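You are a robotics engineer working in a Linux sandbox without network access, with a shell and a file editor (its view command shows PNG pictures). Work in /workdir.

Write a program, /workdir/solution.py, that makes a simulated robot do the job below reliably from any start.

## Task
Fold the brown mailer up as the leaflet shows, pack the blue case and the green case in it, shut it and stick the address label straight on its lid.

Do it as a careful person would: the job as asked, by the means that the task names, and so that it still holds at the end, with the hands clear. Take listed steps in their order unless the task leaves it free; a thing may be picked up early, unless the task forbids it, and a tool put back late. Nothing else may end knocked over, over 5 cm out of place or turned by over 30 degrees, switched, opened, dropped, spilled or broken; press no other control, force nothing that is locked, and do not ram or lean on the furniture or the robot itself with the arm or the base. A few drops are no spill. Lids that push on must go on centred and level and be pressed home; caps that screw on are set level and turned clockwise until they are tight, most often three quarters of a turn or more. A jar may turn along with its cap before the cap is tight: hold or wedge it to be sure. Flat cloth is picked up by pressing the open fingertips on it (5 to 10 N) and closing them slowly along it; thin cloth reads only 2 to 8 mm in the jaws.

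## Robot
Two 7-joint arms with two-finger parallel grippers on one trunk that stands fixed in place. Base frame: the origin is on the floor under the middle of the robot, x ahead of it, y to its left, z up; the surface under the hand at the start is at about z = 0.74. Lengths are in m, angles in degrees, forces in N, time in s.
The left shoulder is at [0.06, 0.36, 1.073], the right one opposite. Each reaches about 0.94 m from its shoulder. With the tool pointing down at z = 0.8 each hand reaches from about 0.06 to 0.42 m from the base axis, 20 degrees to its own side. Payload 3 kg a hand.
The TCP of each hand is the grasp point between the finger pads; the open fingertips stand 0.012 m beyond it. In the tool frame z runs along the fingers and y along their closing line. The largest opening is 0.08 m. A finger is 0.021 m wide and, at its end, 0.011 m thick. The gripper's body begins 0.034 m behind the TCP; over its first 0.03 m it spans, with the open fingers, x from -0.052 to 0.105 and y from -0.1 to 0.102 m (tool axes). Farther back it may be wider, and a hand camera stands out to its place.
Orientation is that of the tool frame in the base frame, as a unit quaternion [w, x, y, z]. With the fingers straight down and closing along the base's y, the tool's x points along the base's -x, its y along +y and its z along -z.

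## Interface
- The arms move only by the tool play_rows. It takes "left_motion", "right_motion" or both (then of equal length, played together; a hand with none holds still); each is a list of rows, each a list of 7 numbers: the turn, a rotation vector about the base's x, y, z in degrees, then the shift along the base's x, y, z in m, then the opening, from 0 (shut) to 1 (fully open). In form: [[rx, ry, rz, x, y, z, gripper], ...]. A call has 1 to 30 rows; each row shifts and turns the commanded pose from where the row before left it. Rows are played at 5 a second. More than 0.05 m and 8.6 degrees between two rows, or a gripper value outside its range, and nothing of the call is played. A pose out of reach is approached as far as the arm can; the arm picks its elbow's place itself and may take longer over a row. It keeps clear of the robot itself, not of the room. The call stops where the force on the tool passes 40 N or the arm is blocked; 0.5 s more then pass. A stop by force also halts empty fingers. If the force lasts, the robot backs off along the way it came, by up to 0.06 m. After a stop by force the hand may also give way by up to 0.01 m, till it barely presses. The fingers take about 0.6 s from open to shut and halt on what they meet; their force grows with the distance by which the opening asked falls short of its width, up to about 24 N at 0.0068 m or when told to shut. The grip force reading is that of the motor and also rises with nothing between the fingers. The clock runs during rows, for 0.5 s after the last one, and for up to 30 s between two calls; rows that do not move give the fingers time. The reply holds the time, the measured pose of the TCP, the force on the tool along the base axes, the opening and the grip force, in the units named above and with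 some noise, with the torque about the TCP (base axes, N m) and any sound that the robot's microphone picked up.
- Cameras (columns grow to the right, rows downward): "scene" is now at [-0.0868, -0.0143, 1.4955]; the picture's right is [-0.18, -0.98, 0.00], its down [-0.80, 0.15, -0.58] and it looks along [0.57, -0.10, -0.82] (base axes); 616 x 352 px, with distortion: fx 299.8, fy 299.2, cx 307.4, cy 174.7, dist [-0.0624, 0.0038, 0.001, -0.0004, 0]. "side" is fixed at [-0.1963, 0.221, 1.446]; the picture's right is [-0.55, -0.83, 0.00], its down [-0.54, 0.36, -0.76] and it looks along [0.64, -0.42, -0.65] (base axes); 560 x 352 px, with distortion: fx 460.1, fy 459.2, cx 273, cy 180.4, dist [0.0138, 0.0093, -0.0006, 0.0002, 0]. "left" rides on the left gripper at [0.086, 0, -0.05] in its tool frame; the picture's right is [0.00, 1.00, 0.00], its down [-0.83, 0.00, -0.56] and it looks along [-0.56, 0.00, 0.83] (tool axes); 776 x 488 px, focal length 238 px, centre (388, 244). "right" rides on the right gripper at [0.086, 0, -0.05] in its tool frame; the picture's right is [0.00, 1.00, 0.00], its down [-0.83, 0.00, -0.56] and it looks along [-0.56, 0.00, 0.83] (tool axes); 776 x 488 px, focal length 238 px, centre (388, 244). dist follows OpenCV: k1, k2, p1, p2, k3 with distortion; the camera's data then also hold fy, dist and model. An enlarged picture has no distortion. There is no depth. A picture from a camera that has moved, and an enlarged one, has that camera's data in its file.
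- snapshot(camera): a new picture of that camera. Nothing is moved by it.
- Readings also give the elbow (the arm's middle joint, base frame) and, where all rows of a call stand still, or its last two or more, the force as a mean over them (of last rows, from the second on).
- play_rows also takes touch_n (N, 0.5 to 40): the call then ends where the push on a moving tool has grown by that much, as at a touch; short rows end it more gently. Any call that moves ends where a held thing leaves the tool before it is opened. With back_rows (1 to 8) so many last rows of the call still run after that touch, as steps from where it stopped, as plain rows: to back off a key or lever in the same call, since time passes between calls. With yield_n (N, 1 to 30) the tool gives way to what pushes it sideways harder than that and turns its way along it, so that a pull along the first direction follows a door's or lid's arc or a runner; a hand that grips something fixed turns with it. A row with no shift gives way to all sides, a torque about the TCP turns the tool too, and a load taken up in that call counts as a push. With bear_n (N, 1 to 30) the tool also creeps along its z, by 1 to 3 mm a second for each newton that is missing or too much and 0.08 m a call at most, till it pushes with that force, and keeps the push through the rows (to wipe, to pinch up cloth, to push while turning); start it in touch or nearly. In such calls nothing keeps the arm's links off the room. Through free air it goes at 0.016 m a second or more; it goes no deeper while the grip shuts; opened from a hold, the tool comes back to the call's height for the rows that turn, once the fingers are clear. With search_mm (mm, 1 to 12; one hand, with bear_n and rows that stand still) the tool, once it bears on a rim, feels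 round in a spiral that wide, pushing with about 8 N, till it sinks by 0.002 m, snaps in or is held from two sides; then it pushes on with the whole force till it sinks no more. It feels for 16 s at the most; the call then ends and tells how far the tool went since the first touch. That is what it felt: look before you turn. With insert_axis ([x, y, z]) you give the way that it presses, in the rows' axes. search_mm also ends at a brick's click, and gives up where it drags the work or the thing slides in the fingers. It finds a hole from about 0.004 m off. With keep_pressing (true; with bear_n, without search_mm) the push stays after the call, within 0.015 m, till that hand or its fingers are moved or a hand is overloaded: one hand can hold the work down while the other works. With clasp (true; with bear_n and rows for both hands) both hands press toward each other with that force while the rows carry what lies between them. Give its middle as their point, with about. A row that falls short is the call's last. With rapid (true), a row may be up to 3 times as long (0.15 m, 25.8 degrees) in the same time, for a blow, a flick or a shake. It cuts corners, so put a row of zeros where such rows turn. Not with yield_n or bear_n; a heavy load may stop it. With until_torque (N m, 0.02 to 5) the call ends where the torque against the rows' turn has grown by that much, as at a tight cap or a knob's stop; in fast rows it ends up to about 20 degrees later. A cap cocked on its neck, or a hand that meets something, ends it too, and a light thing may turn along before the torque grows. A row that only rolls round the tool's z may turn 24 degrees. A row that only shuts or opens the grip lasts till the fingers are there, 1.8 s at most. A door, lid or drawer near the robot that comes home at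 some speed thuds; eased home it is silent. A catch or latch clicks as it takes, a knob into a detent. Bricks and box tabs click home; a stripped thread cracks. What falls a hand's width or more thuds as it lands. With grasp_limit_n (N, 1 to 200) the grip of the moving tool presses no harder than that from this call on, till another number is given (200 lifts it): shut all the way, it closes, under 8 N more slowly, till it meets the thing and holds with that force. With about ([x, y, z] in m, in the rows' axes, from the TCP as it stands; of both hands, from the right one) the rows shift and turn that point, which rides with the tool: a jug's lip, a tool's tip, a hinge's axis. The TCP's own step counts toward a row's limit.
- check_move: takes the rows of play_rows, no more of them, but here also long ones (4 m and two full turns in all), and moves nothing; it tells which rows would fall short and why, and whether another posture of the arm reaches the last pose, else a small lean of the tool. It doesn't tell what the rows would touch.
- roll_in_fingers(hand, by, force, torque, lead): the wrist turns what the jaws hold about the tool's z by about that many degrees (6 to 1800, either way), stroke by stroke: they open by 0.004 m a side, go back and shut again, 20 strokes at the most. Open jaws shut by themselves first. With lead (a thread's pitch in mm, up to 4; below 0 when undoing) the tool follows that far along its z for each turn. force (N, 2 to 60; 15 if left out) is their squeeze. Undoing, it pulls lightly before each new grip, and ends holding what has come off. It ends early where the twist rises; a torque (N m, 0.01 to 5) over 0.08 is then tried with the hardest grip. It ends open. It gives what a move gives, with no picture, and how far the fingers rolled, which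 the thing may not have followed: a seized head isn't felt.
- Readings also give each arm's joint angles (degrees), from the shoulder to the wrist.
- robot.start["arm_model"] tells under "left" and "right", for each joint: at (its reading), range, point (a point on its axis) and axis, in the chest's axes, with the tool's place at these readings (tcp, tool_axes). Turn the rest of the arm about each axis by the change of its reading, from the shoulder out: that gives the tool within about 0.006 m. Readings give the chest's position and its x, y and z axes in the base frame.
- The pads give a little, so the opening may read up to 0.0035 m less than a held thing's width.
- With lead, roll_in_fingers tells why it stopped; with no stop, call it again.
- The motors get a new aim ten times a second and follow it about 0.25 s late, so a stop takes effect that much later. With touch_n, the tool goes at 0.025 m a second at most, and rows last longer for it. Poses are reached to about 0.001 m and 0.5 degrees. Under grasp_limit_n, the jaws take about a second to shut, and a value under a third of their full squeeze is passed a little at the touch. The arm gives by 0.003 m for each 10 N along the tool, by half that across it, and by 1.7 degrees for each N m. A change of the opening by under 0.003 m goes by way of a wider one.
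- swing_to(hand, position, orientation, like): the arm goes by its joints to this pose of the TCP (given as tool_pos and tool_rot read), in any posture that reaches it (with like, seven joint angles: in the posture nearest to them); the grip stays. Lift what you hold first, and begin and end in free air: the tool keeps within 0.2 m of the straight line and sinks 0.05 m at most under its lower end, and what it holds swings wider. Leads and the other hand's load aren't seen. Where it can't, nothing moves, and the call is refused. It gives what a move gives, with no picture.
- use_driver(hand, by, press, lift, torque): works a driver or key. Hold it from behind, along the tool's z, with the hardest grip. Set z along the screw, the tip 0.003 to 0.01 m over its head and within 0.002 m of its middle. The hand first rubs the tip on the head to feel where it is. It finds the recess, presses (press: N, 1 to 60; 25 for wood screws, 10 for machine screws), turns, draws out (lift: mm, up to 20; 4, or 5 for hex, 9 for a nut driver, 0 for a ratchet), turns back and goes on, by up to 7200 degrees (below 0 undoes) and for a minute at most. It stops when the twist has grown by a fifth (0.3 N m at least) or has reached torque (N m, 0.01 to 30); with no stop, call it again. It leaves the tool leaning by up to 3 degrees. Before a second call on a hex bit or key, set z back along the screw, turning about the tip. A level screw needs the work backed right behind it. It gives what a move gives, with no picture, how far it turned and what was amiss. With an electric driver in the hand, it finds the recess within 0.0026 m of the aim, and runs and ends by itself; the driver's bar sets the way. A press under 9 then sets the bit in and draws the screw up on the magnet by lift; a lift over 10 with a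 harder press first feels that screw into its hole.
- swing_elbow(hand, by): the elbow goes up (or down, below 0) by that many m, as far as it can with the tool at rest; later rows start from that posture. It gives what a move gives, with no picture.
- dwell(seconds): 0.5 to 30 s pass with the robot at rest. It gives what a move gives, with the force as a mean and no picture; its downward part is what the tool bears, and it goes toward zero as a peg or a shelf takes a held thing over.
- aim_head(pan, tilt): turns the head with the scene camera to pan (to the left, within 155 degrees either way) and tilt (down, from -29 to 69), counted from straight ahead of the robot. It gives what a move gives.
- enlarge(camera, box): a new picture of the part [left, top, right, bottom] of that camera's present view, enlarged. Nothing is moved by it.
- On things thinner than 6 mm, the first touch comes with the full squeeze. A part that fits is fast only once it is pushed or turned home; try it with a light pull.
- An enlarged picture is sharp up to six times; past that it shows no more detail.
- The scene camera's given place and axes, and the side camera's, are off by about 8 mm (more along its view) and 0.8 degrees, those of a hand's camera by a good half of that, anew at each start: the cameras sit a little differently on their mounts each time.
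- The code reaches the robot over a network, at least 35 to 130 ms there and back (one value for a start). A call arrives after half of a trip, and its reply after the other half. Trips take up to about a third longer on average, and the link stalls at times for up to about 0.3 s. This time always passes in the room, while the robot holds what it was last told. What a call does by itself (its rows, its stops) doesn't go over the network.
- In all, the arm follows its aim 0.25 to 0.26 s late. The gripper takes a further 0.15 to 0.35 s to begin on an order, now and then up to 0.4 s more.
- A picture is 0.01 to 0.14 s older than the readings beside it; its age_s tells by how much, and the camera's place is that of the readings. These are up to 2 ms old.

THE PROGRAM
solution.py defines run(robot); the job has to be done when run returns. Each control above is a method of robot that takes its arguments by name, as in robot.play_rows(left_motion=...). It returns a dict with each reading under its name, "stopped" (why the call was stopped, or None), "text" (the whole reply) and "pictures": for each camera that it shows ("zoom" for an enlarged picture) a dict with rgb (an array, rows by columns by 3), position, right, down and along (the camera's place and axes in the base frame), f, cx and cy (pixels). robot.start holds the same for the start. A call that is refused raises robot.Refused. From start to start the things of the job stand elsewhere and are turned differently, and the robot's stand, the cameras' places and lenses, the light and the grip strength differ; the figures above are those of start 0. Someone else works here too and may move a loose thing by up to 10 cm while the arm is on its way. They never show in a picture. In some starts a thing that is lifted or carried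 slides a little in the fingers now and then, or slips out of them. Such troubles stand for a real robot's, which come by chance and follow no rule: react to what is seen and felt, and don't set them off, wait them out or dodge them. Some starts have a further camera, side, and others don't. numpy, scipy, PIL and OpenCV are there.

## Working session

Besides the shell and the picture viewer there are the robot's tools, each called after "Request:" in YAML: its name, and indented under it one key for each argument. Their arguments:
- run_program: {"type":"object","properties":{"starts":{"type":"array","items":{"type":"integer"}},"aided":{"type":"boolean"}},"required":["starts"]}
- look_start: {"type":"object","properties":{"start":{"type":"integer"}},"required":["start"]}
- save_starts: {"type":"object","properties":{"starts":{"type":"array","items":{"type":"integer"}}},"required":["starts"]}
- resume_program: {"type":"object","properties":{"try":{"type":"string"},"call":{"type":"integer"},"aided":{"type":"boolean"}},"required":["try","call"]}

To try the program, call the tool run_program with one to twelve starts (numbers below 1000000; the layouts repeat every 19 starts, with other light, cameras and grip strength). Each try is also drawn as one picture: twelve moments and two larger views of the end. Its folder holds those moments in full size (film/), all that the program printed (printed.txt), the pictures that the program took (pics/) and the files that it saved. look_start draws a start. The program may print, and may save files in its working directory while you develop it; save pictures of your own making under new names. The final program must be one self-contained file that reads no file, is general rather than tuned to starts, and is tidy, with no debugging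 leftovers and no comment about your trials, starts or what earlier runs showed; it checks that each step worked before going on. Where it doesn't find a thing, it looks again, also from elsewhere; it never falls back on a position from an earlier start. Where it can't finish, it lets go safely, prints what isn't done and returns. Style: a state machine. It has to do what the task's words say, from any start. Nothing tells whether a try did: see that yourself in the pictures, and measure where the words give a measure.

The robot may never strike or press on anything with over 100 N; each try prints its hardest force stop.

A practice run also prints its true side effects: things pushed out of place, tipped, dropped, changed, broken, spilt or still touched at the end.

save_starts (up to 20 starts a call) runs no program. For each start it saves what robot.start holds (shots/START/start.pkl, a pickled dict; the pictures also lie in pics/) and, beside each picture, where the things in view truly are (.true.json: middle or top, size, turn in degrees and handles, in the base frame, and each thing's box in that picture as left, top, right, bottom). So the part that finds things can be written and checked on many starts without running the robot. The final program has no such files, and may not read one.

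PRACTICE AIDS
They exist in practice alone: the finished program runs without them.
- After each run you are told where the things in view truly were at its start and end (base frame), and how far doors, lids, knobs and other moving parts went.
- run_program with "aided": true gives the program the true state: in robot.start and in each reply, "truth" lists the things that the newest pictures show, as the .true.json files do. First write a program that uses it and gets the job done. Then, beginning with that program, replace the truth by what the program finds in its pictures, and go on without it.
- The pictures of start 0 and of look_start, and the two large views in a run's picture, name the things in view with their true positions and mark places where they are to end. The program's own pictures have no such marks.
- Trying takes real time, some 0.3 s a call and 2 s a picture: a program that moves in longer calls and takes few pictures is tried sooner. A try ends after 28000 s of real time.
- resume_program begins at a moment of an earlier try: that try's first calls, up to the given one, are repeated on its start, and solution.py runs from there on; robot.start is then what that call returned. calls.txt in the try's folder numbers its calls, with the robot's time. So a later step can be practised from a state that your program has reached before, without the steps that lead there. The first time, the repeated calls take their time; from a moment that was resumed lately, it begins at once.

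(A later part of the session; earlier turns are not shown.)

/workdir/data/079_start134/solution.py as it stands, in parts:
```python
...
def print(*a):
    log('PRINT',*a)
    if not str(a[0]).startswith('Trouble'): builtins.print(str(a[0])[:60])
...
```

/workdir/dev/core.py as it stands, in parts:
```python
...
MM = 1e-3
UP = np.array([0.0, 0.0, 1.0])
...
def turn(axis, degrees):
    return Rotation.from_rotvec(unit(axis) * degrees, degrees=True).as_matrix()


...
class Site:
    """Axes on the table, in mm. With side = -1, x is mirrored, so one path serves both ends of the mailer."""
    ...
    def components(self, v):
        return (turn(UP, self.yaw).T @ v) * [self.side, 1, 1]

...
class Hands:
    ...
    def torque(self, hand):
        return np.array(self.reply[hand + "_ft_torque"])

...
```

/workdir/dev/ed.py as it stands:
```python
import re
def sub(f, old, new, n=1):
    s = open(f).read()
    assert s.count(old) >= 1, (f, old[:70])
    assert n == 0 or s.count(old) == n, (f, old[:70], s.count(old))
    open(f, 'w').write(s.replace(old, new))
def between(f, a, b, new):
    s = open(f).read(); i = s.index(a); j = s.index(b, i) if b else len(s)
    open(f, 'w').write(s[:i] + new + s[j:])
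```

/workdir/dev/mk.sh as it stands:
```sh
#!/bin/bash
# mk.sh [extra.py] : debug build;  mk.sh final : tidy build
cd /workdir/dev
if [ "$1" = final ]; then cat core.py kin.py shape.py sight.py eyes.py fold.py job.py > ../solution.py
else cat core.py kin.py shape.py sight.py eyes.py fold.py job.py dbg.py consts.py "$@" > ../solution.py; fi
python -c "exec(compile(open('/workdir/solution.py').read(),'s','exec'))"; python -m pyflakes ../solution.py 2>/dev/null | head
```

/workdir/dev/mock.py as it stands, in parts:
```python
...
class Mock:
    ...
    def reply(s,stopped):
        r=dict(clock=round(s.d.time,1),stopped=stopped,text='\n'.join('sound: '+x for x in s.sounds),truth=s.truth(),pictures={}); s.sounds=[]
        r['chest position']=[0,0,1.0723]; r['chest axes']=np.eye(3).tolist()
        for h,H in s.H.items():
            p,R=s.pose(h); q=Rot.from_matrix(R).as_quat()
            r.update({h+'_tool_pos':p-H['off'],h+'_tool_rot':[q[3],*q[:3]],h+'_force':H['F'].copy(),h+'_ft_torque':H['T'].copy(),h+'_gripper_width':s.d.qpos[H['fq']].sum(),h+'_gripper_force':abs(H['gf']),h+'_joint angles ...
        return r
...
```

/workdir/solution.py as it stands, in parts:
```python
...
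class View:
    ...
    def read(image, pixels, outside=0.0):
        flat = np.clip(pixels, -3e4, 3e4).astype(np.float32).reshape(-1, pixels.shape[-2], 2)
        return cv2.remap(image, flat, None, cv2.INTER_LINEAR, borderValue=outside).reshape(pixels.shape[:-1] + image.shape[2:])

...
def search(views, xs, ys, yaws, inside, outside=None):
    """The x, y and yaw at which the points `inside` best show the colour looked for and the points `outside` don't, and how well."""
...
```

```bash
cd /workdir/dev && cat shape.py eyes.py
```

```text
# ---------------------------------------------------------------- the mailer (mm; x along the base, y toward the lid)

CARD = 3.0
HINGE_Z = CARD / 2
WALL_Y = 45.6        # front and back creases
WALL = 58.0          # height of the walls
RIM_Z = WALL + CARD
EAR_X = 80.0
SIDE_X = 83.2        # creases of the outer side walls
FLAP_X = 204.5       # ends of the side flaps
LID = 87.6
WING_X = 72.0
TUCK_Y = WALL_Y + WALL + LID
TUCK = 50.8
MIDDLE = (0, 30, 0)  # the flat blank needs least room when it turns about this point

LABEL_X = 19.0       # the label's place on the lid
LABEL_THIRD = 22.0   # the label bends at its thirds
FEEDER_Z = 75.0


@dataclass
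class Flap:
    """A flap of the flat blank: a point of its crease, where it points, its length, and the angles that raising it leaves."""
    crease: np.ndarray
    outward: np.ndarray
    length: float
    raised: dict

    def at(self, out, up):
        return self.crease + self.outward * out + UP * up


FRONT_WALL = Flap(vec(60, -WALL_Y, 0), FRONT, WALL, {"front wall": 35})
TUCK_FLAP = Flap(vec(37, TUCK_Y, 0), BACK, TUCK, {"tuck flap": 38, "lid": 0, "back wall": 0})
SIDE_FLAP = Flap(vec(FLAP_X - 60, 0, 0), OUTWARD, 63, {"outer wall": 0, "wall top": 15, "inner wall": 20})
SIDE_PARTS = tuple(SIDE_FLAP.raised)
CASES = ("blue", "green")
CASE_SIZE = (98.0, 52.0, 16.0)

CHAINS = [("front wall",), ("back wall", "lid", "tuck flap")] + [
    tuple(f"{hand} {part}" for part in parts) for hand in HANDS
    for parts in (("front ear",), ("back ear",), ("outer wall", "wall top", "inner wall"), ("lid wing",))]


def around(value, reach, step):
    return value + np.arange(-reach, reach + step / 2, step)


def site_of(state):
    return Site(vec(*state[:2] * MM, TABLE), wrap(state[2]))


class Eyes:
    """Finds the things in the pictures and keeps track of the mailer's place and folds."""

    MAT = vec(408, 800)
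    MAILER = mailer_model()
    CASE = slab(*CASE_SIZE[:2], 0, CASE_SIZE[2])
    FED_LABEL, STUCK_LABEL = (Sheet(50, 3 * LABEL_THIRD, z) for z in (FEEDER_Z, RIM_Z))

    def __init__(self, robot, hands):
        self.robot, self.hands = robot, hands
        self.cameras = Cameras()
        self.scene = None
        self.balance = {camera: np.ones(3, np.float32) for camera in Cameras.NAMES}
        self.mat = self.site = self.label = None
        self.cases = {}
        self.angles = dict.fromkeys(self.MAILER.names[1:], 0.0)
        self.bent = set()
        self.ranges = {}

    # ---- pictures

    def picture(self, camera, about, radius):
        """A hand camera's picture, or the scene camera's enlarged about a point."""
        if camera != "scene" or about is None:
            return self.robot.snapshot(camera=camera)["pictures"][camera]
        inward = self.scene.inward(about)
        half = self.scene.size / self.scene.size[0] * self.scene.f * radius / inward[2]
        middle = np.clip(self.scene.pixels(inward), 20, self.scene.size - 20)
        box = np.r_[np.maximum(middle - half, 0), np.minimum(middle + half, self.scene.size)]
        return self.robot.enlarge(camera="scene", box=box.astype(int).tolist())["pictures"]["zoom"]

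    def views(self, cameras, about=None, radius=320):
        views = [View(camera, self.picture(camera, about, radius), self.cameras.errors[self.cameras.columns(camera)], robot_solids(self.hands, camera))
                 for camera in cameras]
        for view in views:
            view.rgb *= self.balance[view.camera]
        return views

    def turn_head(self, left, down):
        """Turns the head by that much from where it looked at the start."""
        pan, tilt = self.robot.start["head pan, tilt"]
        self.robot.aim_head(pan=pan + left, tilt=min(68, tilt + down))
        self.scene, = self.views(["scene"])

    @staticmethod
    def look_for(views, colour):
        for view in views:
            red, green, blue = cv2.split(view.rgb + 4)
            if colour == "brown":
                view.look_for(red - 1.43 * blue, 0.09 * blue + 2)
                continue
            shade = np.minimum(blue - 1.5 * red, 3 * (blue - green)) if colour == "blue" else np.minimum(green - 1.57 * red, 3 * (green - blue))
            outlines, _ = cv2.findContours((shade > 0).astype(np.uint8), cv2.RETR_EXTERNAL, cv2.CHAIN_APPROX_SIMPLE)
            printed = cv2.erode(cv2.drawContours(np.zeros(shade.shape, np.uint8), outlines, -1, 1, cv2.FILLED), None) > 0
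            view.look_for(np.where(printed, np.maximum(shade, 8), shade), 0.09 * red + 2)

    # ---- the work place

    def find_mat(self, view):
        """The grey mat's front right corner, by the step to the bench's warmer colour."""
        xs, ys = np.arange(80, 1100, 4.0), np.arange(-750, 520, 4.0)
        table = block(xs, ys, [0]).reshape(len(xs), len(ys), 3)
        rgb = cv2.GaussianBlur(view.at(view.rgb, table), (0, 0), 0.6) + 4
        warmth = np.log(rgb[..., 0] / rgb[..., 2])
        deep, long = (self.MAT / 4).astype(int)
        rows, columns, step = len(xs) - deep, len(ys) - long, np.float32([[1, 0, 0, 0, -1]])
        front, back, right, left = (cv2.boxFilter(np.exp(-((cv2.filter2D(warmth, -1, kernel) - 0.17) / 0.1) ** 2), -1, size, anchor=(0, 0))
                                    for kernel, size in ((step.T, (long, 1)), (-step.T, (long, 1)), (step, (1, deep)), (-step, (1, deep))))
        score = front[:rows, :columns] + back[deep:, :columns] + right[:rows, :columns] + left[:rows, long:]
        if score.max() < 1:
            raise Lost("the mat is not in sight")
        row, column = np.unravel_index(score.argmax(), score.shape)
        self.mat = vec(xs[row], ys[column])

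    def over_mat(self, step, margin):
        return [np.arange(start + margin, start + size - margin, step) for start, size in zip(self.mat, self.MAT)]

    def take_balance(self, views):
        """Scales each camera's colours so that the mat is grey."""
        mat = block(*self.over_mat(10, 20), [0])
        for view in views:
            rgb = view.at(view.rgb, mat)[view.at(view.robot_depth, mat) > 9e3] + 1
            if len(rgb) < 100:
                raise Lost(f"the {view.camera} camera does not see the mat")
            ratios = rgb[:, 1:2] / rgb
            warmth = np.log(ratios[:, 2] / ratios[:, 0])
            gains = np.median(ratios[warmth < np.percentile(warmth, 25) + 0.1], axis=0)
            view.rgb *= gains
            self.balance[view.camera] *= gains

    def survey(self):
        """Finds the mat, the flat blank, the cases and the label."""
        views = self.views(Cameras.NAMES)
        self.scene = views[-1]
        self.find_mat(self.scene)
        self.take_balance(views)
        self.look_for(views, "brown")
        self.site = site_of(search(views, *self.over_mat(16, 30), np.arange(0, 360, 8), self.MAILER.faces[:, 1:], self.MAILER.surround)[0])
        self.fit_mailer(views)
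        self.find_mat(self.scene)
        for colour in CASES:
            self.fit_case(views, colour, self.over_mat(10, -100))
        self.fit_fed_label(views)

    # ---- the mailer

    def state(self, site, angles):
        return vec(*site.origin[:2] / MM, site.yaw, *angles.values())

    def foresee(self, goals, mishaps=()):
        """Tells to which angles creases are being bent, and where a mishap may leave them. Until `settle`, each look weighs all between."""
        for name, angle in [*goals.items(), *dict(mishaps).items()]:
            passed = (*self.ranges.get(name, ()), self.angles[name], angle)
            self.ranges[name] = min(passed), max(passed)
            self.bent.add(name)
        self.angles.update(goals)

    def foresee_move(self, about, shift, by):
        """Tells that the mailer was turned about that point and shifted."""
        origin = about + shift + turn(UP, by) @ (self.site.origin - about)
        self.site = Site(vec(*origin[:2], TABLE), wrap(self.site.yaw + by))

    def settle(self):
        self.ranges = {}

    def likeliest_folds(self, views, site):
        """Tries the foreseen creases at all angles on their way, those of the same flap together."""
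        def candidates(name):
            low, high = self.ranges[name]
            return [self.angles[name], *(angle for angle in np.linspace(low, high, 1 + int(np.ceil((high - low) / 15))) if abs(angle - self.angles[name]) > 7)]

        def support(trial):
            solids = self.MAILER.solids(self.state(site, {**angles, **trial}))
            changes = [abs(angle - self.angles[name]) for name, angle in trial.items()]
            return sum(view.support(solids) for view in views) - 2 * sum(changes) - 120 * any(changes)

        angles = dict(self.angles)
        for chain in CHAINS:
            names = [name for name in chain if name in self.ranges]
            if names:
                angles.update(max((dict(zip(names, choice)) for choice in product(*map(candidates, names))), key=support))
        return angles

    def fit_from(self, views, site):
        spread = vec(20, 20, 8, *[8 if name in self.ranges else 3 if name in self.bent else 0.4 for name in self.angles])
        for _ in range(3):
            state = self.state(site, self.likeliest_folds(views, site))
            fit = self.cameras.fit(views, self.MAILER, state, spread)
            site = site_of(fit.state)
            if not self.ranges or abs(fit.state - state)[:3].max() < 1.5:
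                break
        return fit

    def fit_mailer(self, views):
        """Follows the mailer from where it was last; if that doesn't fit the pictures, seeks it farther off."""
        fit = self.fit_from(views, self.site)
        if fit.matched < 0.7:
            x, y, yaw = self.state(self.site, {})
            surface = self.MAILER.surface(self.state(site_of(np.zeros(3)), self.angles))
            place, _ = search(views, around(x, 140, 10), around(y, 140, 10), around(yaw, 84, 6), surface)
            fit = max(fit, self.fit_from(views, site_of(place)), key=lambda fit: fit.matched)
        if fit.matched < 0.45:
            raise Lost("the mailer is not seen as it should be")
        if fit.matched > 0.88:
            self.cameras.learn(fit)
            self.cameras.correct(views)
        self.site = site_of(fit.state)
        self.angles = {name: angle if name in self.bent else 0.0 for name, angle in zip(self.angles, fit.state[3:])}

    def check_mailer(self):
        views = self.views(Cameras.NAMES, on_table(self.site.point((0, 30, 50))))
        self.look_for(views, "brown")
        self.fit_mailer(views)
        return views

    def recover_mailer(self):
        """Looks for the mailer; if it isn't seen as expected, tries other angles for all creases that were ever bent."""
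        try:
            self.check_mailer()
        except Lost:
            for change in (-45, 30):
                self.foresee({}, {name: self.angles[name] + change for name in self.bent})
            self.check_mailer()

    def slopes(self):
        return self.angles["back wall"], self.angles["back wall"] + self.angles["lid"]

    # ---- cases and label

    def fit_case(self, views, colour, region):
        self.look_for(views, colour)
        place, score = search(views, *region, np.arange(0, 180, 15), self.CASE.faces[::2, 1:], 1.15 * self.CASE.surround - UP * 10)
        fit = self.cameras.fit(views, self.CASE, place, vec(20, 20, 15), (16, 10, 6, 4, 3))
        if score * len(views) < 1 or fit.matched < 0.3:
            raise Lost(f"the {colour} case is not in sight")
        self.cases[colour] = site_of(fit.state)

    def find_case(self, colour):
        """Seeks a case near where it was last, then all over the mat."""
        last = on_table(self.cases[colour].origin)
        try:
            self.fit_case(self.views(("left", "scene"), last), colour, [around(value, 120, 10) for value in last[:2]])
        except Lost:
            self.fit_case(self.views(Cameras.NAMES), colour, self.over_mat(10, -100))
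        return self.cases[colour]

    def share_in_box(self, colour):
        """How much of a case's top shows that colour inside the box, in the camera that sees most of it."""
        views = self.check_mailer()
        self.look_for(views, colour)
        x, y, yaw = self.state(self.site, {})
        top = self.CASE.faces[:, 1:] * 0.85 + UP * (CARD + 2.4)
        return max(search([view], around(x, 16, 4), around(y, 16, 4), [yaw], top + UP * below)[1] for view in views for below in (0, CASE_SIZE[2]))

    def fit_label(self, views, model, region, around_it, unsure=0.1, least=0.0):
        """Finds the label as a patch that is brighter than the points around it, then its rim by a level just under its own brightness.

        Returns its site and by how much it lies too high. `unsure` is how far off its height may be, `least` the contrast that it must have.
        """
        papers = []
        for view in views:
            line = 3 * view.f / np.linalg.norm(view.position - vec(region[0].mean(), region[1].mean(), FEEDER_Z))
            papers.append(cv2.morphologyEx(view.rgb[..., 2] + 4, cv2.MORPH_CLOSE, np.ones([2 * int(line) + 1] * 2)))
            view.evidence = np.where(view.robot_depth < 1e4, 0, np.log(papers[-1] / np.median(papers[-1])))
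        place, contrast = search(views, *region, model.faces[:, 1:], around_it)
        place = np.r_[place, 0]
        for view, paper in zip(views, papers):
            level = np.percentile(view.at(paper, model.surface(place), 255), 70)
            view.look_for(paper - 0.86 * level, 0.05 * level)
        fit = self.cameras.fit(views, model, place, vec(12, 12, 10, unsure), (10, 7, 5, 3, 3))
        if contrast < least or fit.matched < 0.55:
            raise Lost("the label is not in sight")
        return site_of(fit.state), fit.state[3]

    def fit_fed_label(self, views):
        feeder = np.vstack([block((-40, -20, 0, 20, 40), (50, 65, 80), [FEEDER_Z]), self.FED_LABEL.surround])
        region = self.over_mat(6, -60)[0], self.mat[1] + np.arange(0, 330, 6), np.arange(-160, -15, 10)
        self.label, _ = self.fit_label(views, self.FED_LABEL, region, feeder)

    def find_label(self):
        self.fit_fed_label(self.views(("right", "scene"), on_table(self.label.point((0, 0, FEEDER_Z))), 200))
        return self.label

    def label_still_fed(self):
        before = self.label
        try:
            return np.linalg.norm(self.find_label().origin - before.origin) < 10 * MM
        except Lost:
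            return False

    def label_place(self):
        return Site(self.site.point((LABEL_X, WALL * cos(self.angles["back wall"]), 0)), self.site.yaw)

    def find_stuck_label(self):
        views = self.check_mailer()
        x, y, yaw = self.state(self.label_place(), {})
        region = around(x, 24, 3), around(y, 40, 4), around(yaw, 20, 5)
        return self.fit_label(views, self.STUCK_LABEL, region, block((-36, 36), (-25, 0, 25), [RIM_Z]), unsure=10, least=0.28)
```

```bash
cd /workdir/dev && sed -n 308,416p fold.py
```

```text
        self.move(pad(-3), step=2, rest=2)
        self.move(pad(32), pad(32).raised(30), step=15)

    # ---- ears and side walls

    def at_ear(self, end, x, y, width, inner=False):
        """The jaws, or the `inner` finger, that far outside an ear's crease. `end` is 1 at the back, -1 at the front.

        Far in, the hand lies low to pass the lid's wing; far out, it is steeper to keep the wrist over the things on the bench.
        """
        along, z = leaning(OUTWARD, np.interp(x, [-11, 26], [67.5, 60])), np.interp(x, [-11, 26], [35, 27])
        return self.grip((EAR_X + x, end * (WALL_Y + 6 + y), z), along, UP, width, FRONT * end, inner * (width + FINGER) / 2)

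    def fold_ear(self, end):
        """Sweeps an ear round with one finger, then squeezes it against its wall.

        The finger slides in toward the crease on its way, so that its friction keeps the wall from tipping over with the ear.
        """
        jaws, finger = partial(self.at_ear, end), partial(self.at_ear, end, width=46, inner=True)
        name = "back ear" if end > 0 else "front ear"
        self.approach(jaws(33, -WALL_Y, 46).backed(25), finger(33, 32), jaws(-11, 0, 46))
        self.move(finger(33, 32).backed(25))
        self.look()
        self.foresee({name: 92})
        self.move(finger(33, 32))
        if self.hands.play({self.hand: [finger(*at) for at in SWEEP]}, step=7, touch_n=12):
            self.foresee({name: 40})
            raise Trouble(f"the {name} is jammed")
        self.move(*[jaws(-11, y, width) for y, width in ((6, 32), (1, 22), (-2, 14), (-3, 6.5))], rest=4)
        self.move(*[jaws(*at) for at in ((-11, -6, 26), (-10, -10, 42), (-4, -12, 52), (10, -12, 52))], step=6)
        self.move(jaws(26, -12, 52), jaws(26, -12, 52).backed(35), step=20)

    def roll_side(self):
        """Rolls a half-raised side flap over the ears with one finger and presses its tab home. Tells whether it clicked."""
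        def finger(x, z, width, lean):
            """While it is high, the hand also leans forward to pass the lid's wing."""
            bow = turn(OUTWARD, np.interp(z, [23, 60], [0, 7]))
            return self.grip((x, -10, z), bow @ leaning(OUTWARD, lean), bow @ FRONT, width, INWARD, width / 2 + FINGER)

        def behind(outer, bend, width, lean, off=0):
            """The inner finger behind the inner wall, 16 mm from its edge."""
            inner = outer + bend
            edge = vec(SIDE_X, HINGE_Z) + (HINGE_Z + off) * vec(sin(inner), -cos(inner))
            edge += sum(length * vec(cos(a), sin(a)) for length, a in ((WALL, outer), (6.7, outer + bend / 2), (59.5, inner)))
            return finger(*edge - 16 * vec(cos(inner), sin(inner)), width, lean)

        def cradle(part, width=42, off=0):
            """The fingers astride a flap that has sprung back from being rolled, that far on its way up."""
            outer, bend = self.side_angles()
            outer = np.interp(part, [0, 1], [np.clip(outer, 40, 84), 84])
            return behind(outer, np.interp(part, [0, 1], [min(bend, 182 - outer), 98]), width, np.interp(outer, [45, 85], [42, 25]), off)

        latched = {"outer wall": 90, "wall top": 95, "inner wall": 85}
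        if sum(self.side_angles()) > 115:
            self.travel(cradle(0, 64, 15).raised(40), cradle(1), finger(44, 25, 32, 0))
            self.look()
            self.move(cradle(0, 64, 15).raised(40), cradle(0, 64, 15), cradle(0, 52, 3), *map(cradle, np.linspace(0, 1, 6)), step=7)
            self.foresee(latched)
        else:
            self.travel(finger(208, 80, 0, 8), finger(208, 13, 0, 8), behind(65, 78, 74, 26), finger(44, 25, 32, 0))
            self.look()
            self.foresee(latched)
            self.move(finger(208, 25, 0, 8), step=25)
            self.move(*[finger(x, z, 0, lean) for x, z, lean in ((208, 13, 8), (199, 13, 11), (193, 19, 14), (186, 27, 16), (177, 34, 17), (166, 40, 17))], step=8)
            self.move(*[behind(*stage) for stage in ((6, 66, 0, 22), (18, 66, 0, 22), (30, 66, 0, 22), (40, 68, 20, 25), (52, 72, 50, 25), (65, 78, 74, 26))], step=12)
            self.move(*[behind(*stage) for stage in ((75, 82, 76, 27), (82, 86, 74, 28), (85, 89, 64, 28), (87, 92, 55, 27), (88, 95, 50, 25))], step=7)
        self.move(*[finger(*stage) for stage in ((33, 50, 46, 19), (34, 40, 42, 12), (38, 31, 38, 6), (44, 25, 32, 0))], step=5)
        return self.latch_side()

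    def latch_side(self):
        """Squeezes the two side walls together while the palm presses on them."""
        def jaws(x, z, width):
            return self.grip((x, -10, z), DOWN, FRONT, width)

        def clicked():
            return "click" in self.hands.heard[before:]

        before = len(self.hands.heard)
        self.move(*[jaws(x, 23, width) for x, width in ((72, 31), (75, 24), (78, 17), (79, 13))])
        for squeeze in (3, 6, 3):
            self.move(jaws(80, 23, 0), rest=1)
            self.move(self.aim, rest=4, grasp_limit_n=squeeze)
            self.hands.play({self.hand: [jaws(80, 18, 0)]}, step=2)
            for palm in (10, 18, 26):
                if self.hands.play({self.hand: [self.aim]}, rest=5, bear_n=palm, insert_axis=DOWN.tolist()) or palm > 15 and clicked():
                    break
            self.hands.play({self.hand: [self.aim.opened(15)]}, rest=2, grasp_limit_n=200)
            self.move(jaws(80, 23, 15))
            if clicked():
                break
        self.move(jaws(76, 23, 36), rest=1)
        self.move(jaws(66, 30, 60), jaws(62, 55, 70), jaws(62, 80, 70), step=10)
        return clicked()

    # ---- cases

    def take_case(self, last_seen, find, offset, *later):
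        """Grips a case that far from its middle and lifts it. `find` looks for it and gives its site."""
        def jaws(case, z, width=72):
            return case.grip((offset, 0, z), DOWN, OUTWARD, width)

        self.fly_over(jaws(last_seen, 0), *later)
        self.move(self.overhead(jaws(find(), 0)))
        self.move(jaws(find(), 110))
        case = find()
        self.move(jaws(case, 110), jaws(case, 30))
        self.move(jaws(case, 3), step=10, touch_n=12)
        self.move(jaws(case, 3, 0), rest=2)
        self.carry(self.aim.raised(28), step=10)
```

```bash
cd /workdir/dev && head -3 core.py && python - <<'E'
s=open('core.py').read()
if not s.startswith('"""'):
    s='''"""Folds the mailer up, packs the two cases in it, shuts it and sticks the address label on its lid.

`Job` is the state machine. `Eyes` fits models of the things to the pictures, `Worker` holds the moves of one hand,
and `Hands` and `Arm` play them. Places on the bench are in m, places on a thing in mm, angles in degrees.
"""
'''+s
    open('core.py','w').write(s)
E
./mk.sh final && python - <<'E'
import ast,re
src=open('/workdir/solution.py').read()
t=ast.parse(src)
names=set()
for n in ast.walk(t):
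    if isinstance(n,(ast.FunctionDef,ast.ClassDef)): names.add(n.name)
    if isinstance(n,ast.Assign):
        for x in n.targets:
            for y in ast.walk(x):
                if isinstance(y,ast.Name): names.add(y.id)
                if isinstance(y,ast.Attribute): names.add(y.attr)
    if isinstance(n,ast.alias): names.add((n.asname or n.name).split('.')[0])
print([n for n in names if len(re.findall(r'\b'+n+r'\b',src))<2])
print([ (i+1,l[:100]) for i,l in enumerate(src.splitlines()) if re.search(r'\b(open\(|pickle|print\(|trial|start \d|debug|TODO)',l)])
E
cp ../solution.py final_a.py
```

```text
import re
from contextlib import suppress
from dataclasses import dataclass
['torque', 'local']
[(869, '        def support(trial):'), (870, '            solids = self.MAILER.solids(self.state(site, {**angles, **trial}))'), (871, '            changes = [abs(angle - self.angles[name]) for name, angle in trial.items()]'), (1800, '                print(f"Trouble {state.value}: {trouble}")'), (1805, '        print("Not done: " + "; ".join(left_over) if left_over else "The mailer is folded, packed, s')]
```

```bash
cd /workdir/dev && grep -n "torque\|\.local(\|components" *.py | grep -v "^e[0-9]\|final_a" | cut -c1-160 | head -20; cat dbg.py | head -80
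```

```text
core.py:107:    def components(self, v):
core.py:111:        return self.components(p - self.origin) / MM
core.py:157:    def torque(self, hand):
core.py:158:        return np.array(self.reply[hand + "_ft_torque"])
dbg.py:28:                    t+=' %s p%s F%s w%.1f'%(h[0].upper(),'[%.0f %.0f %.1f]'%tuple(S.local(np.array(r[h+'_tool_pos']))),S.components(np.array(r[h+'_for
dbg.py:36:                log('  PEEK #%d'%D.n,' '.join('%s=%s'%(short(k),N[k]['now']) for k in N if short(k) in D.PEEK[who].split()),'at %s %.1f'%(S.local(vec(
dbg.py:55:                    if '' in N: e=np.r_[-s.site.local(vec(*N['']['centre']))[:2],wrap(s.site.yaw-N['']['yaw'])]; D.err+=' e%s'%e if abs(e).max()>1.6 e
dbg.py:63:                    if name=='find_stuck_label': print('label %s %.1f rise %.1f'%(s.site.local(out.origin)[:2],wrap(out.yaw-s.site.yaw,180),rise))
dbg.py:64:                if name=='share_in_box' and not isinstance(out,str): t+=' %s %.2f %s'%(a[0],out,{(*s.site.local(vec(*x['centre'])).round().astype(int)
mock.py:123:            r.update({h+'_tool_pos':p-H['off'],h+'_tool_rot':[q[3],*q[:3]],h+'_force':H['F'].copy(),h+'_ft_torque':H['T'].copy(),h+'_gripper_width':
pipe.py:24:    S=Site(vec(*c,.74),wrap(yaw,180),-1); cam=S.components(vec(-1,1,0)); cam=vec(np.sign(cam[0]),0,0)
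pipe.py:64:    F.lower_case(B,level); print([(B.local(vec(*t['centre'])),round(wrap(t['yaw']-B.yaw,180)),t['tilt']) for t in truth('left') if t['name']=='case']
rp.py:38:        prev=l; S=E.site; e=np.r_[site_of(T).local(S.origin)[:2],wrap(S.yaw-T[2])]
t1.py:15:        L.take_case(lambda:E.case(i)); do('pack',L.pack_case,dip,y); print([(E.site.local(vec(*t['centre'])),round(wrap(t['yaw']-E.site.yaw,180))) for 
t10.py:15:        st(T,fn); a=r.ang(); h=r.H[W.hand]; P=W.site.local(r.pose(W.hand)[0]); F=W.site.components(h['F'])@flap.outward
t13.py:12:            print('p%s w%.0f %s=%.0f %s=%.0f tilt%.1f'%(R.site.local(o['right_tool_pos']).round(),o['right_gripper_width']*1000,n,a[n],w,a[w],T['tilt'
t3.py:8:    x0=W.site.local(W.hands.measured('right').p)
t3.py:11:        a=r.ang(); print(z,W.site.local(W.hands.measured('right').p)-x0,W.site.components(W.hands.force('right')),'%.0f %.0f %.0f'%(a['row'],a['rwt'],a
t8.py:12:        st(T,fn); a=r.ang(); h=r.H[W.hand]; P=W.site.local(r.pose(W.hand)[0]); F=W.site.components(h['F'])
v4.py:6:    T=min(Ts,key=lambda T:np.linalg.norm(T.origin-S.origin)); return np.r_[T.local(S.origin)[:2],wrap(S.yaw-T.yaw,p)]


import sys,pickle,builtins,copy,time,traceback
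np.set_printoptions(precision=1,suppress=True,linewidth=220)
class D: log=None; state=''; looks=[]; n=0; pics=[]; told={}; T=[]; PEEK={}; E=None
def log(*a):
    D.log=D.log or open('log.txt','w'); builtins.print(*a,file=D.log,flush=True)
def print(*a):
    log('PRINT',*a)
    if not str(a[0]).startswith('Trouble'): builtins.print(str(a[0])[:60])
def short(n): return {'lid':'lid','tuck flap':'tuck'}.get(n,''.join(w[0] for w in n.split()))
def angs(A): return ' '.join('%s=%.0f'%(short(k),v) for k,v in A.items() if abs(v)>2)
def parts(T): return {t['name'][13:]:t for t in T if t['name'].startswith('brown mailer')}
class Spy:
    def __init__(s,r): s.r=r; s.start=r.start; s.Refused=r.Refused; s.last=r.start
    def __getattr__(s,n):
        def f(**k):
            D.n+=1; fr=sys._getframe(1); names=[]
            while fr and fr.f_code.co_name!='run':
                if fr.f_code.co_name not in('move','move_both','play','swing_to','<lambda>','<listcomp>'): names.append('%s:%d'%(fr.f_code.co_name,fr.f_lineno))
                fr=fr.f_back
            try: r=getattr(s.r,n)(**k)
            except s.r.Refused as e: log(D.n,n,names[:2],'REFUSED',str(e)[:300]); raise
            if n in('snapshot','enlarge'): D.pics.append((D.n,next(iter(r['pictures'])))); D.T=D.T+(r.get('truth') or []); return r
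            s.last=r; S=getattr(D.E,'site',None) or Site(vec(0,0,.74),0); t='%d t%.0f %s'%(D.n,r['clock'],'<'.join(names[:2]))
            for h in HANDS:
                if h+'_motion' in k or k.get('hand')==h or r['stopped']:
                    t+=' %s p%s F%s w%.1f'%(h[0].upper(),'[%.0f %.0f %.1f]'%tuple(S.local(np.array(r[h+'_tool_pos']))),S.components(np.array(r[h+'_force'])).round().astype(int),r[h+'_gripper_width']*1000)
                    if n=='swing_to' or r['stopped'] or r[h+'_joint angles'][3]>163: t+=' q%s'%np.round(r[h+'_joint angles']).astype(int)
            extra=[l[:260] for l in r['text'].split('\n') if l and not l.startswith(('clock','left_','right_','chest','head','truth'))]
            extra=[l for l in extra if r['stopped'] or any(w in l for w in('heard','reach','short','meet','itself','lean','hardest','touch'))]
            log(t,*extra)
            who=names[0].split(':')[0] if names else ''
            if who in D.PEEK and 'truth' in s.start and n=='play_rows' and (who!='raise_flap' or 'bear_n' in k and D.state!='FRONT_FLAP'):
                D.n+=1; N=parts(s.r.snapshot(camera='left' if 'left_motion' in k else 'right').get('truth') or [])
                log('  PEEK #%d'%D.n,' '.join('%s=%s'%(short(k),N[k]['now']) for k in N if short(k) in D.PEEK[who].split()),'at %s %.1f'%(S.local(vec(*N['']['centre'])),wrap(N['']['yaw']-S.yaw)) if '' in N else '')
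            return r
        return f
def watch(name):
    f=getattr(Eyes,name)
    def g(s,*a):
        top=not getattr(D,'inside',0); D.inside=getattr(D,'inside',0)+1; out=None; t0=time.process_time(); by=sys._getframe(1).f_code.co_name; by=sys._getframe(2).f_code.co_name if by in('look','find','in_box') else by
        if top: D.pics=[]; D.T=[]; D.fits=[]; before=pickle.loads(pickle.dumps(dict(site=s.site and (s.site.origin,s.site.yaw),angles=s.angles,ranges=s.ranges,bent=s.bent,errors=s.cameras.errors,cov=s.cameras.covariance,balance=s.balance,mat=s.mat,cases={k:(v.origin,v.yaw) for k,v in s.cases.items()},label=s.label and (s.label.origin,s.label.yaw))))
        try: out=f(s,*a); return out
        except Trouble as e: out='LOST'; raise
        finally:
            D.inside-=1
            if top:
                D.looks.append(dict(kind=name,args=a,state=D.state,by=by,n=D.n,pics=D.pics,truth=D.T,before=before,reply={k:v for k,v in s.hands.reply.items() if k not in('pictures','truth','text')}))
                t='   %s %d #%d m%s cpu%.1f'%({'check_mailer':'look'}.get(name,name),len(D.looks)-1,D.n,'/'.join('%.2f'%m for m in D.fits[-3:]),time.process_time()-t0)
                if isinstance(out,str): t+=' LOST'
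                N=parts(D.T); D.err=''
                if s.site and name not in('find_case','find_label'):
                    t+=' @%.0f %.0f %.1f %s'%(*s.site.origin[:2]*1000,s.site.yaw,angs(s.angles))
                    if '' in N: e=np.r_[-s.site.local(vec(*N['']['centre']))[:2],wrap(s.site.yaw-N['']['yaw'])]; D.err+=' e%s'%e if abs(e).max()>1.6 else ''; D.err+=' tilt%d'%N['']['tilt'] if N['']['tilt']>1 else ''
                    D.err+=''.join(' %s:%s'%(short(k),v['now']) for k,v in N.items() if 'now' in v and abs(v['now']-s.angles[k])>5)
                    if D.err: t+=' TRUE'+D.err
                rise=0
                if isinstance(out,tuple): out,rise=out; t+=' rise %.1f'%rise
                if isinstance(out,Site):
                    c=[x for x in D.T if x['name']==('case' if name=='find_case' else 'address label')]; t+=' %s %s %.1f'%(a[:1],out.origin[:2]*1000,out.yaw)
                    if c: c=min(c,key=lambda x:np.linalg.norm(x['centre'][:2]-out.origin[:2])); t+=' err %s %.1f z%.0f tilt%s'%(out.origin[:2]*1000-vec(*c['centre'][:2])*1000,wrap(out.yaw-c['yaw'],180),c['centre'][2]*1000-740,c['tilt'])
                    if name=='find_stuck_label': print('label %s %.1f rise %.1f'%(s.site.local(out.origin)[:2],wrap(out.yaw-s.site.yaw,180),rise))
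                if name=='share_in_box' and not isinstance(out,str): t+=' %s %.2f %s'%(a[0],out,{(*s.site.local(vec(*x['centre'])).round().astype(int).tolist(),round(wrap(x['yaw']-s.site.yaw,180)),x['tilt']) for x in D.T if x['name']=='case'})
                if name=='survey': t+=' mat %s'%s.mat
                log(t)
    setattr(Eyes,name,g)
for _n in('survey','check_mailer','find_case','find_label','find_stuck_label','share_in_box'): watch(_n)
_fit=Cameras.fit
def fit(*a,**k): r=_fit(*a,**k); D.fits.append(r.matched); return r
Cameras.fit=fit
def run(robot):
    if 'arm_model' not in robot.start: robot.start['arm_model']=MODEL
    job=Job(Spy(robot)); D.E=job.eyes; D.model=robot.start['arm_model']
    def told(state,f):
        def g():
            D.state=state.name; log('=====',state.name,'call',D.n); D.err=''
            try: return f()
            finally:
                A=job.eyes.angles; S=job.eyes.site; new={k:v for k,v in A.items() if abs(v-D.told.get(k,0))>4}; D.told.update(new)
```

```bash
cd /workdir/dev && cat > /tmp/e.py <<'E'
from ed import *
sub('core.py','''    def components(self, v):
        return (turn(UP, self.yaw).T @ v) * [self.side, 1, 1]

    def local(self, p):
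        return self.components(p - self.origin) / MM

''','')
sub('core.py','''    def torque(self, hand):
        return np.array(self.reply[hand + "_ft_torque"])

''','')
sub('dbg.py','''np.set_printoptions(''','''Site.components=lambda s,v:(turn(UP,s.yaw).T@v)*[s.side,1,1]
Site.local=lambda s,p:s.components(p-s.origin)/MM
np.set_printoptions(''')
E
PYTHONPATH=. python /tmp/e.py; ./mk.sh final; grep -n "components\|\.local(\|\.torque" ../solution.py; cp ../solution.py final_a.py; cat sight.py | head -150
```

```text
# ---------------------------------------------------------------- seeing (mm; heights from the table)

def on_table(p):
    return (np.asarray(p) - UP * TABLE) / MM


def oblong(left, right, front, back):
    return [(left, front), (right, front), (right, back), (left, back)]


def block(xs, ys, zs):
    return np.array(list(product(xs, ys, zs)), float)


class Model:
    """Convex panels joined by creases. Its state is x, y, yaw and the angle of each crease.

    A panel is given by its name, its parent's name, the way that it points, its crease's distance that way and its outline.
    """

    def __init__(self, panels, low, high, spacing):
        self.names = [name for name, *_ in panels]
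        self.parents = [self.names.index(parent or name) for name, parent, *_ in panels]
        self.axes = np.array([np.cross(outward, UP) if parent else UP for _, parent, outward, *_ in panels])
        self.pivots = np.array([outward * distance + UP * HINGE_Z for _, _, outward, distance, _ in panels])
        self.carried = np.eye(len(panels), dtype=bool)
        for panel, parent in enumerate(self.parents):
            self.carried[panel] |= self.carried[parent]
        self.corners = [np.array([(x, y, z) for z in (low, high) for x, y in outline]) for *_, outline in panels]
        edges = []
        for panel, corners in enumerate(self.corners):
            for face in np.split(corners, 2):
                for a, b in zip(face, np.roll(face, 1, axis=0)):
                    count = int(np.ceil(np.linalg.norm(b - a) / 5))
                    edges += [(panel, *a + (b - a) * (step + 0.5) / count, *unit(b - a)) for step in range(count)]
        self.edges = np.array(edges)
        grid = block(np.arange(-15, 16) * spacing, np.arange(-15, 17) * spacing, [high])
        within = np.array([[cv2.pointPolygonTest(np.float32(outline), at[:2], True) for *_, outline in panels] for at in grid])
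        depth = within.max(1) / spacing
        self.faces, self.surround = np.column_stack([within.argmax(1), grid])[depth > 0.1], grid[(depth < -0.6) & (depth > -1.6)]

    def frames(self, state):
        turns, shifts = [], []
        for parent, pivot, step in zip(self.parents, self.pivots, Rotation.from_rotvec(self.axes * state[2:, None], degrees=True).as_matrix()):
            R, t = (turns[parent], shifts[parent]) if turns else (np.eye(3), vec(*state[:2], 0))
            turns.append(R @ step)
            shifts.append(t + R @ (pivot - step @ pivot))
        return np.array(turns), np.array(shifts)

    def solids(self, state):
        return [corners @ R.T + t for corners, R, t in zip(self.corners, *self.frames(state))]

    def surface(self, state):
        turns, shifts = self.frames(state)
        panel = self.faces[:, 0].astype(int)
        return np.einsum("nij,nj->ni", turns[panel], self.faces[:, 1:]) + shifts[panel]

    def outline(self, state):
        """Points on the panels' edges, the edges' directions, and how the points move with the state."""
        turns, shifts = self.frames(state)
        panel = self.edges[:, 0].astype(int)
        points = np.einsum("nij,nj->ni", turns[panel], self.edges[:, 1:4]) + shifts[panel]
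        levers = points[:, None] - (np.einsum("nij,nj->ni", turns, self.pivots) + shifts)
        swings = np.radians(np.cross(np.einsum("nij,nj->ni", turns, self.axes), levers)) * self.carried[panel, :, None]
        return (points, np.einsum("nij,nj->ni", turns[panel], self.edges[:, 4:]),
                np.concatenate([np.broadcast_to(np.eye(3)[:2], (len(points), 2, 3)), swings], axis=1))


def mailer_model():
    corner = [(47.5 + 20 * cos(a), TUCK_Y + TUCK - 20 + 20 * sin(a)) for a in (0, 30, 60, 90)]
    panels = [("base", None, BACK, 0, oblong(-SIDE_X, SIDE_X, -WALL_Y, WALL_Y)),
              ("front wall", "base", FRONT, WALL_Y, oblong(-EAR_X, EAR_X, -WALL_Y - WALL, -WALL_Y)),
              ("back wall", "base", BACK, WALL_Y, oblong(-EAR_X, EAR_X, WALL_Y, WALL_Y + WALL)),
              ("lid", "back wall", BACK, WALL_Y + WALL, oblong(-WING_X, WING_X, WALL_Y + WALL, TUCK_Y)),
              ("tuck flap", "lid", BACK, TUCK_Y, [(-67.5, TUCK_Y), (67.5, TUCK_Y)] + corner + [(-x, y) for x, y in corner[::-1]])]
    ear = [(EAR_X, 49), (121, 49), (121, 86), (97, 101.5), (EAR_X, 101.5)]
    for hand, side in zip(HANDS, (-1, 1)):
        for name, parent, outline in (("front ear", "front wall", [(x, -y) for x, y in ear]), ("back ear", "back wall", ear),
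                                      ("outer wall", "base", oblong(SIDE_X, 141.3, -46.5, 46.5)),
                                      ("wall top", f"{hand} outer wall", oblong(141.3, 148, -42.5, 42.5)),
                                      ("inner wall", f"{hand} wall top", [(148, -42.3), (FLAP_X, -39.5), (FLAP_X, 39.5), (148, 42.3)]),
                                      ("lid wing", "lid", [(WING_X, 106), (88, 111), (103, 121), (114, 132), (121, 143), (121, 167), (WING_X, 184)])):
            panels.append((f"{hand} {name}", parent, OUTWARD * side, outline[0][0], [(x * side, y) for x, y in outline]))
    return Model(panels, 0, CARD, 22)


def slab(length, width, low, high):
    return Model([("slab", None, BACK, 0, oblong(-length / 2, length / 2, -width / 2, width / 2))], low, high, width / 7)


class Sheet(Model):
    """A level sheet. Its state is x, y, yaw and how far it lies over the given height."""

    def __init__(self, length, width, height):
        super().__init__([("sheet", None, BACK, 0, oblong(-length / 2, length / 2, -width / 2, width / 2))], height, height, width / 7)

    def frames(self, state):
        turns, shifts = super().frames(state[:3])
        return turns, shifts + UP * state[3]

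    def outline(self, state):
        points, directions, motion = super().outline(state)
        return points, directions, np.concatenate([motion, np.broadcast_to(UP, (len(points), 1, 3))], axis=1)


def robot_solids(hands, camera):
    """Convex solids that cover both arms with some room to spare, but for the camera itself."""
    ball = block(*[(-1, 0, 1)] * 3)
    ball = np.array([1.08 * unit(way) for way in ball if way.any()])
    solids = []
    for hand, arm in hands.arms.items():
        pose, half = hands.measured(hand), hands.width(hand) / 2
        parts = [block((-24, 24), (-106, 106), (-33, -112)), block((-55, 0), (-45, 45), (-44, -86))]
        if hand != camera:
            parts += [block((0, 92), (-14, 14), (-72, -112)), block((76, 116), (-22, 22), (-48, -90))]
        for side in (-1, 1):
            tip, knee, root = (block((-13, 13), side * (half + vec(*ys)), [z]) for ys, z in (((-3, 15), 15), ((-3, 17), -6), ((-3, 30), -23)))
            parts += [np.vstack([tip, knee]), np.vstack([knee, root, root - UP * 14])]
        solids += [on_table(pose.p) + part @ pose.R.T for part in parts]
        centres = on_table(arm.balls(hands.joints(hand))).reshape(-1, 7, 3)
        solids += [np.vstack([rod[0] + ball * (radius + 10), rod[-1] + ball * (radius + 10)]) for rod, radius in zip(centres[:-2], arm.radii[::7] / MM)][:None if hand != camera else -2]
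    return solids


class View:
    """One picture. `shade` is above zero where it shows the colour that is looked for, and `evidence` tells how surely."""

    NEAR = 4.0

    def __init__(self, camera, picture, error, robot):
        self.camera, self.picture = camera, picture
        self.rgb = cv2.GaussianBlur(picture["rgb"].astype(np.float32), (0, 0), 0.8)
        self.f, self.centre = picture["f"], vec(picture["cx"], picture["cy"]) - 0.5
        if "dist" in picture:
            self.rgb = cv2.undistort(self.rgb, np.array([[self.f, 0, self.centre[0]], [0, self.f, self.centre[1]], UP]), vec(*picture["dist"]))
        self.size = np.array(self.rgb.shape[1::-1])
        self.correct(error)
        self.robot_depth = np.full(self.size[::-1], 1e4, np.float32)
        depths = [max(self.NEAR, self.inward(solid)[:, 2].min()) for solid in robot]
        for index in np.argsort(depths)[::-1]:
            self.fill(self.robot_depth, robot[index], depths[index])
        self.shade = self.evidence = None

    def correct(self, error):
        """`error` is the camera's shift (mm) and turn (degrees) on its mount, in its own axes."""
        given = np.array([self.picture[axis] for axis in ("right", "down", "along")]).T
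        self.position = on_table(self.picture["position"]) + given @ error[:3]
        self.axes = given @ Rotation.from_rotvec(error[3:], degrees=True).as_matrix()
```

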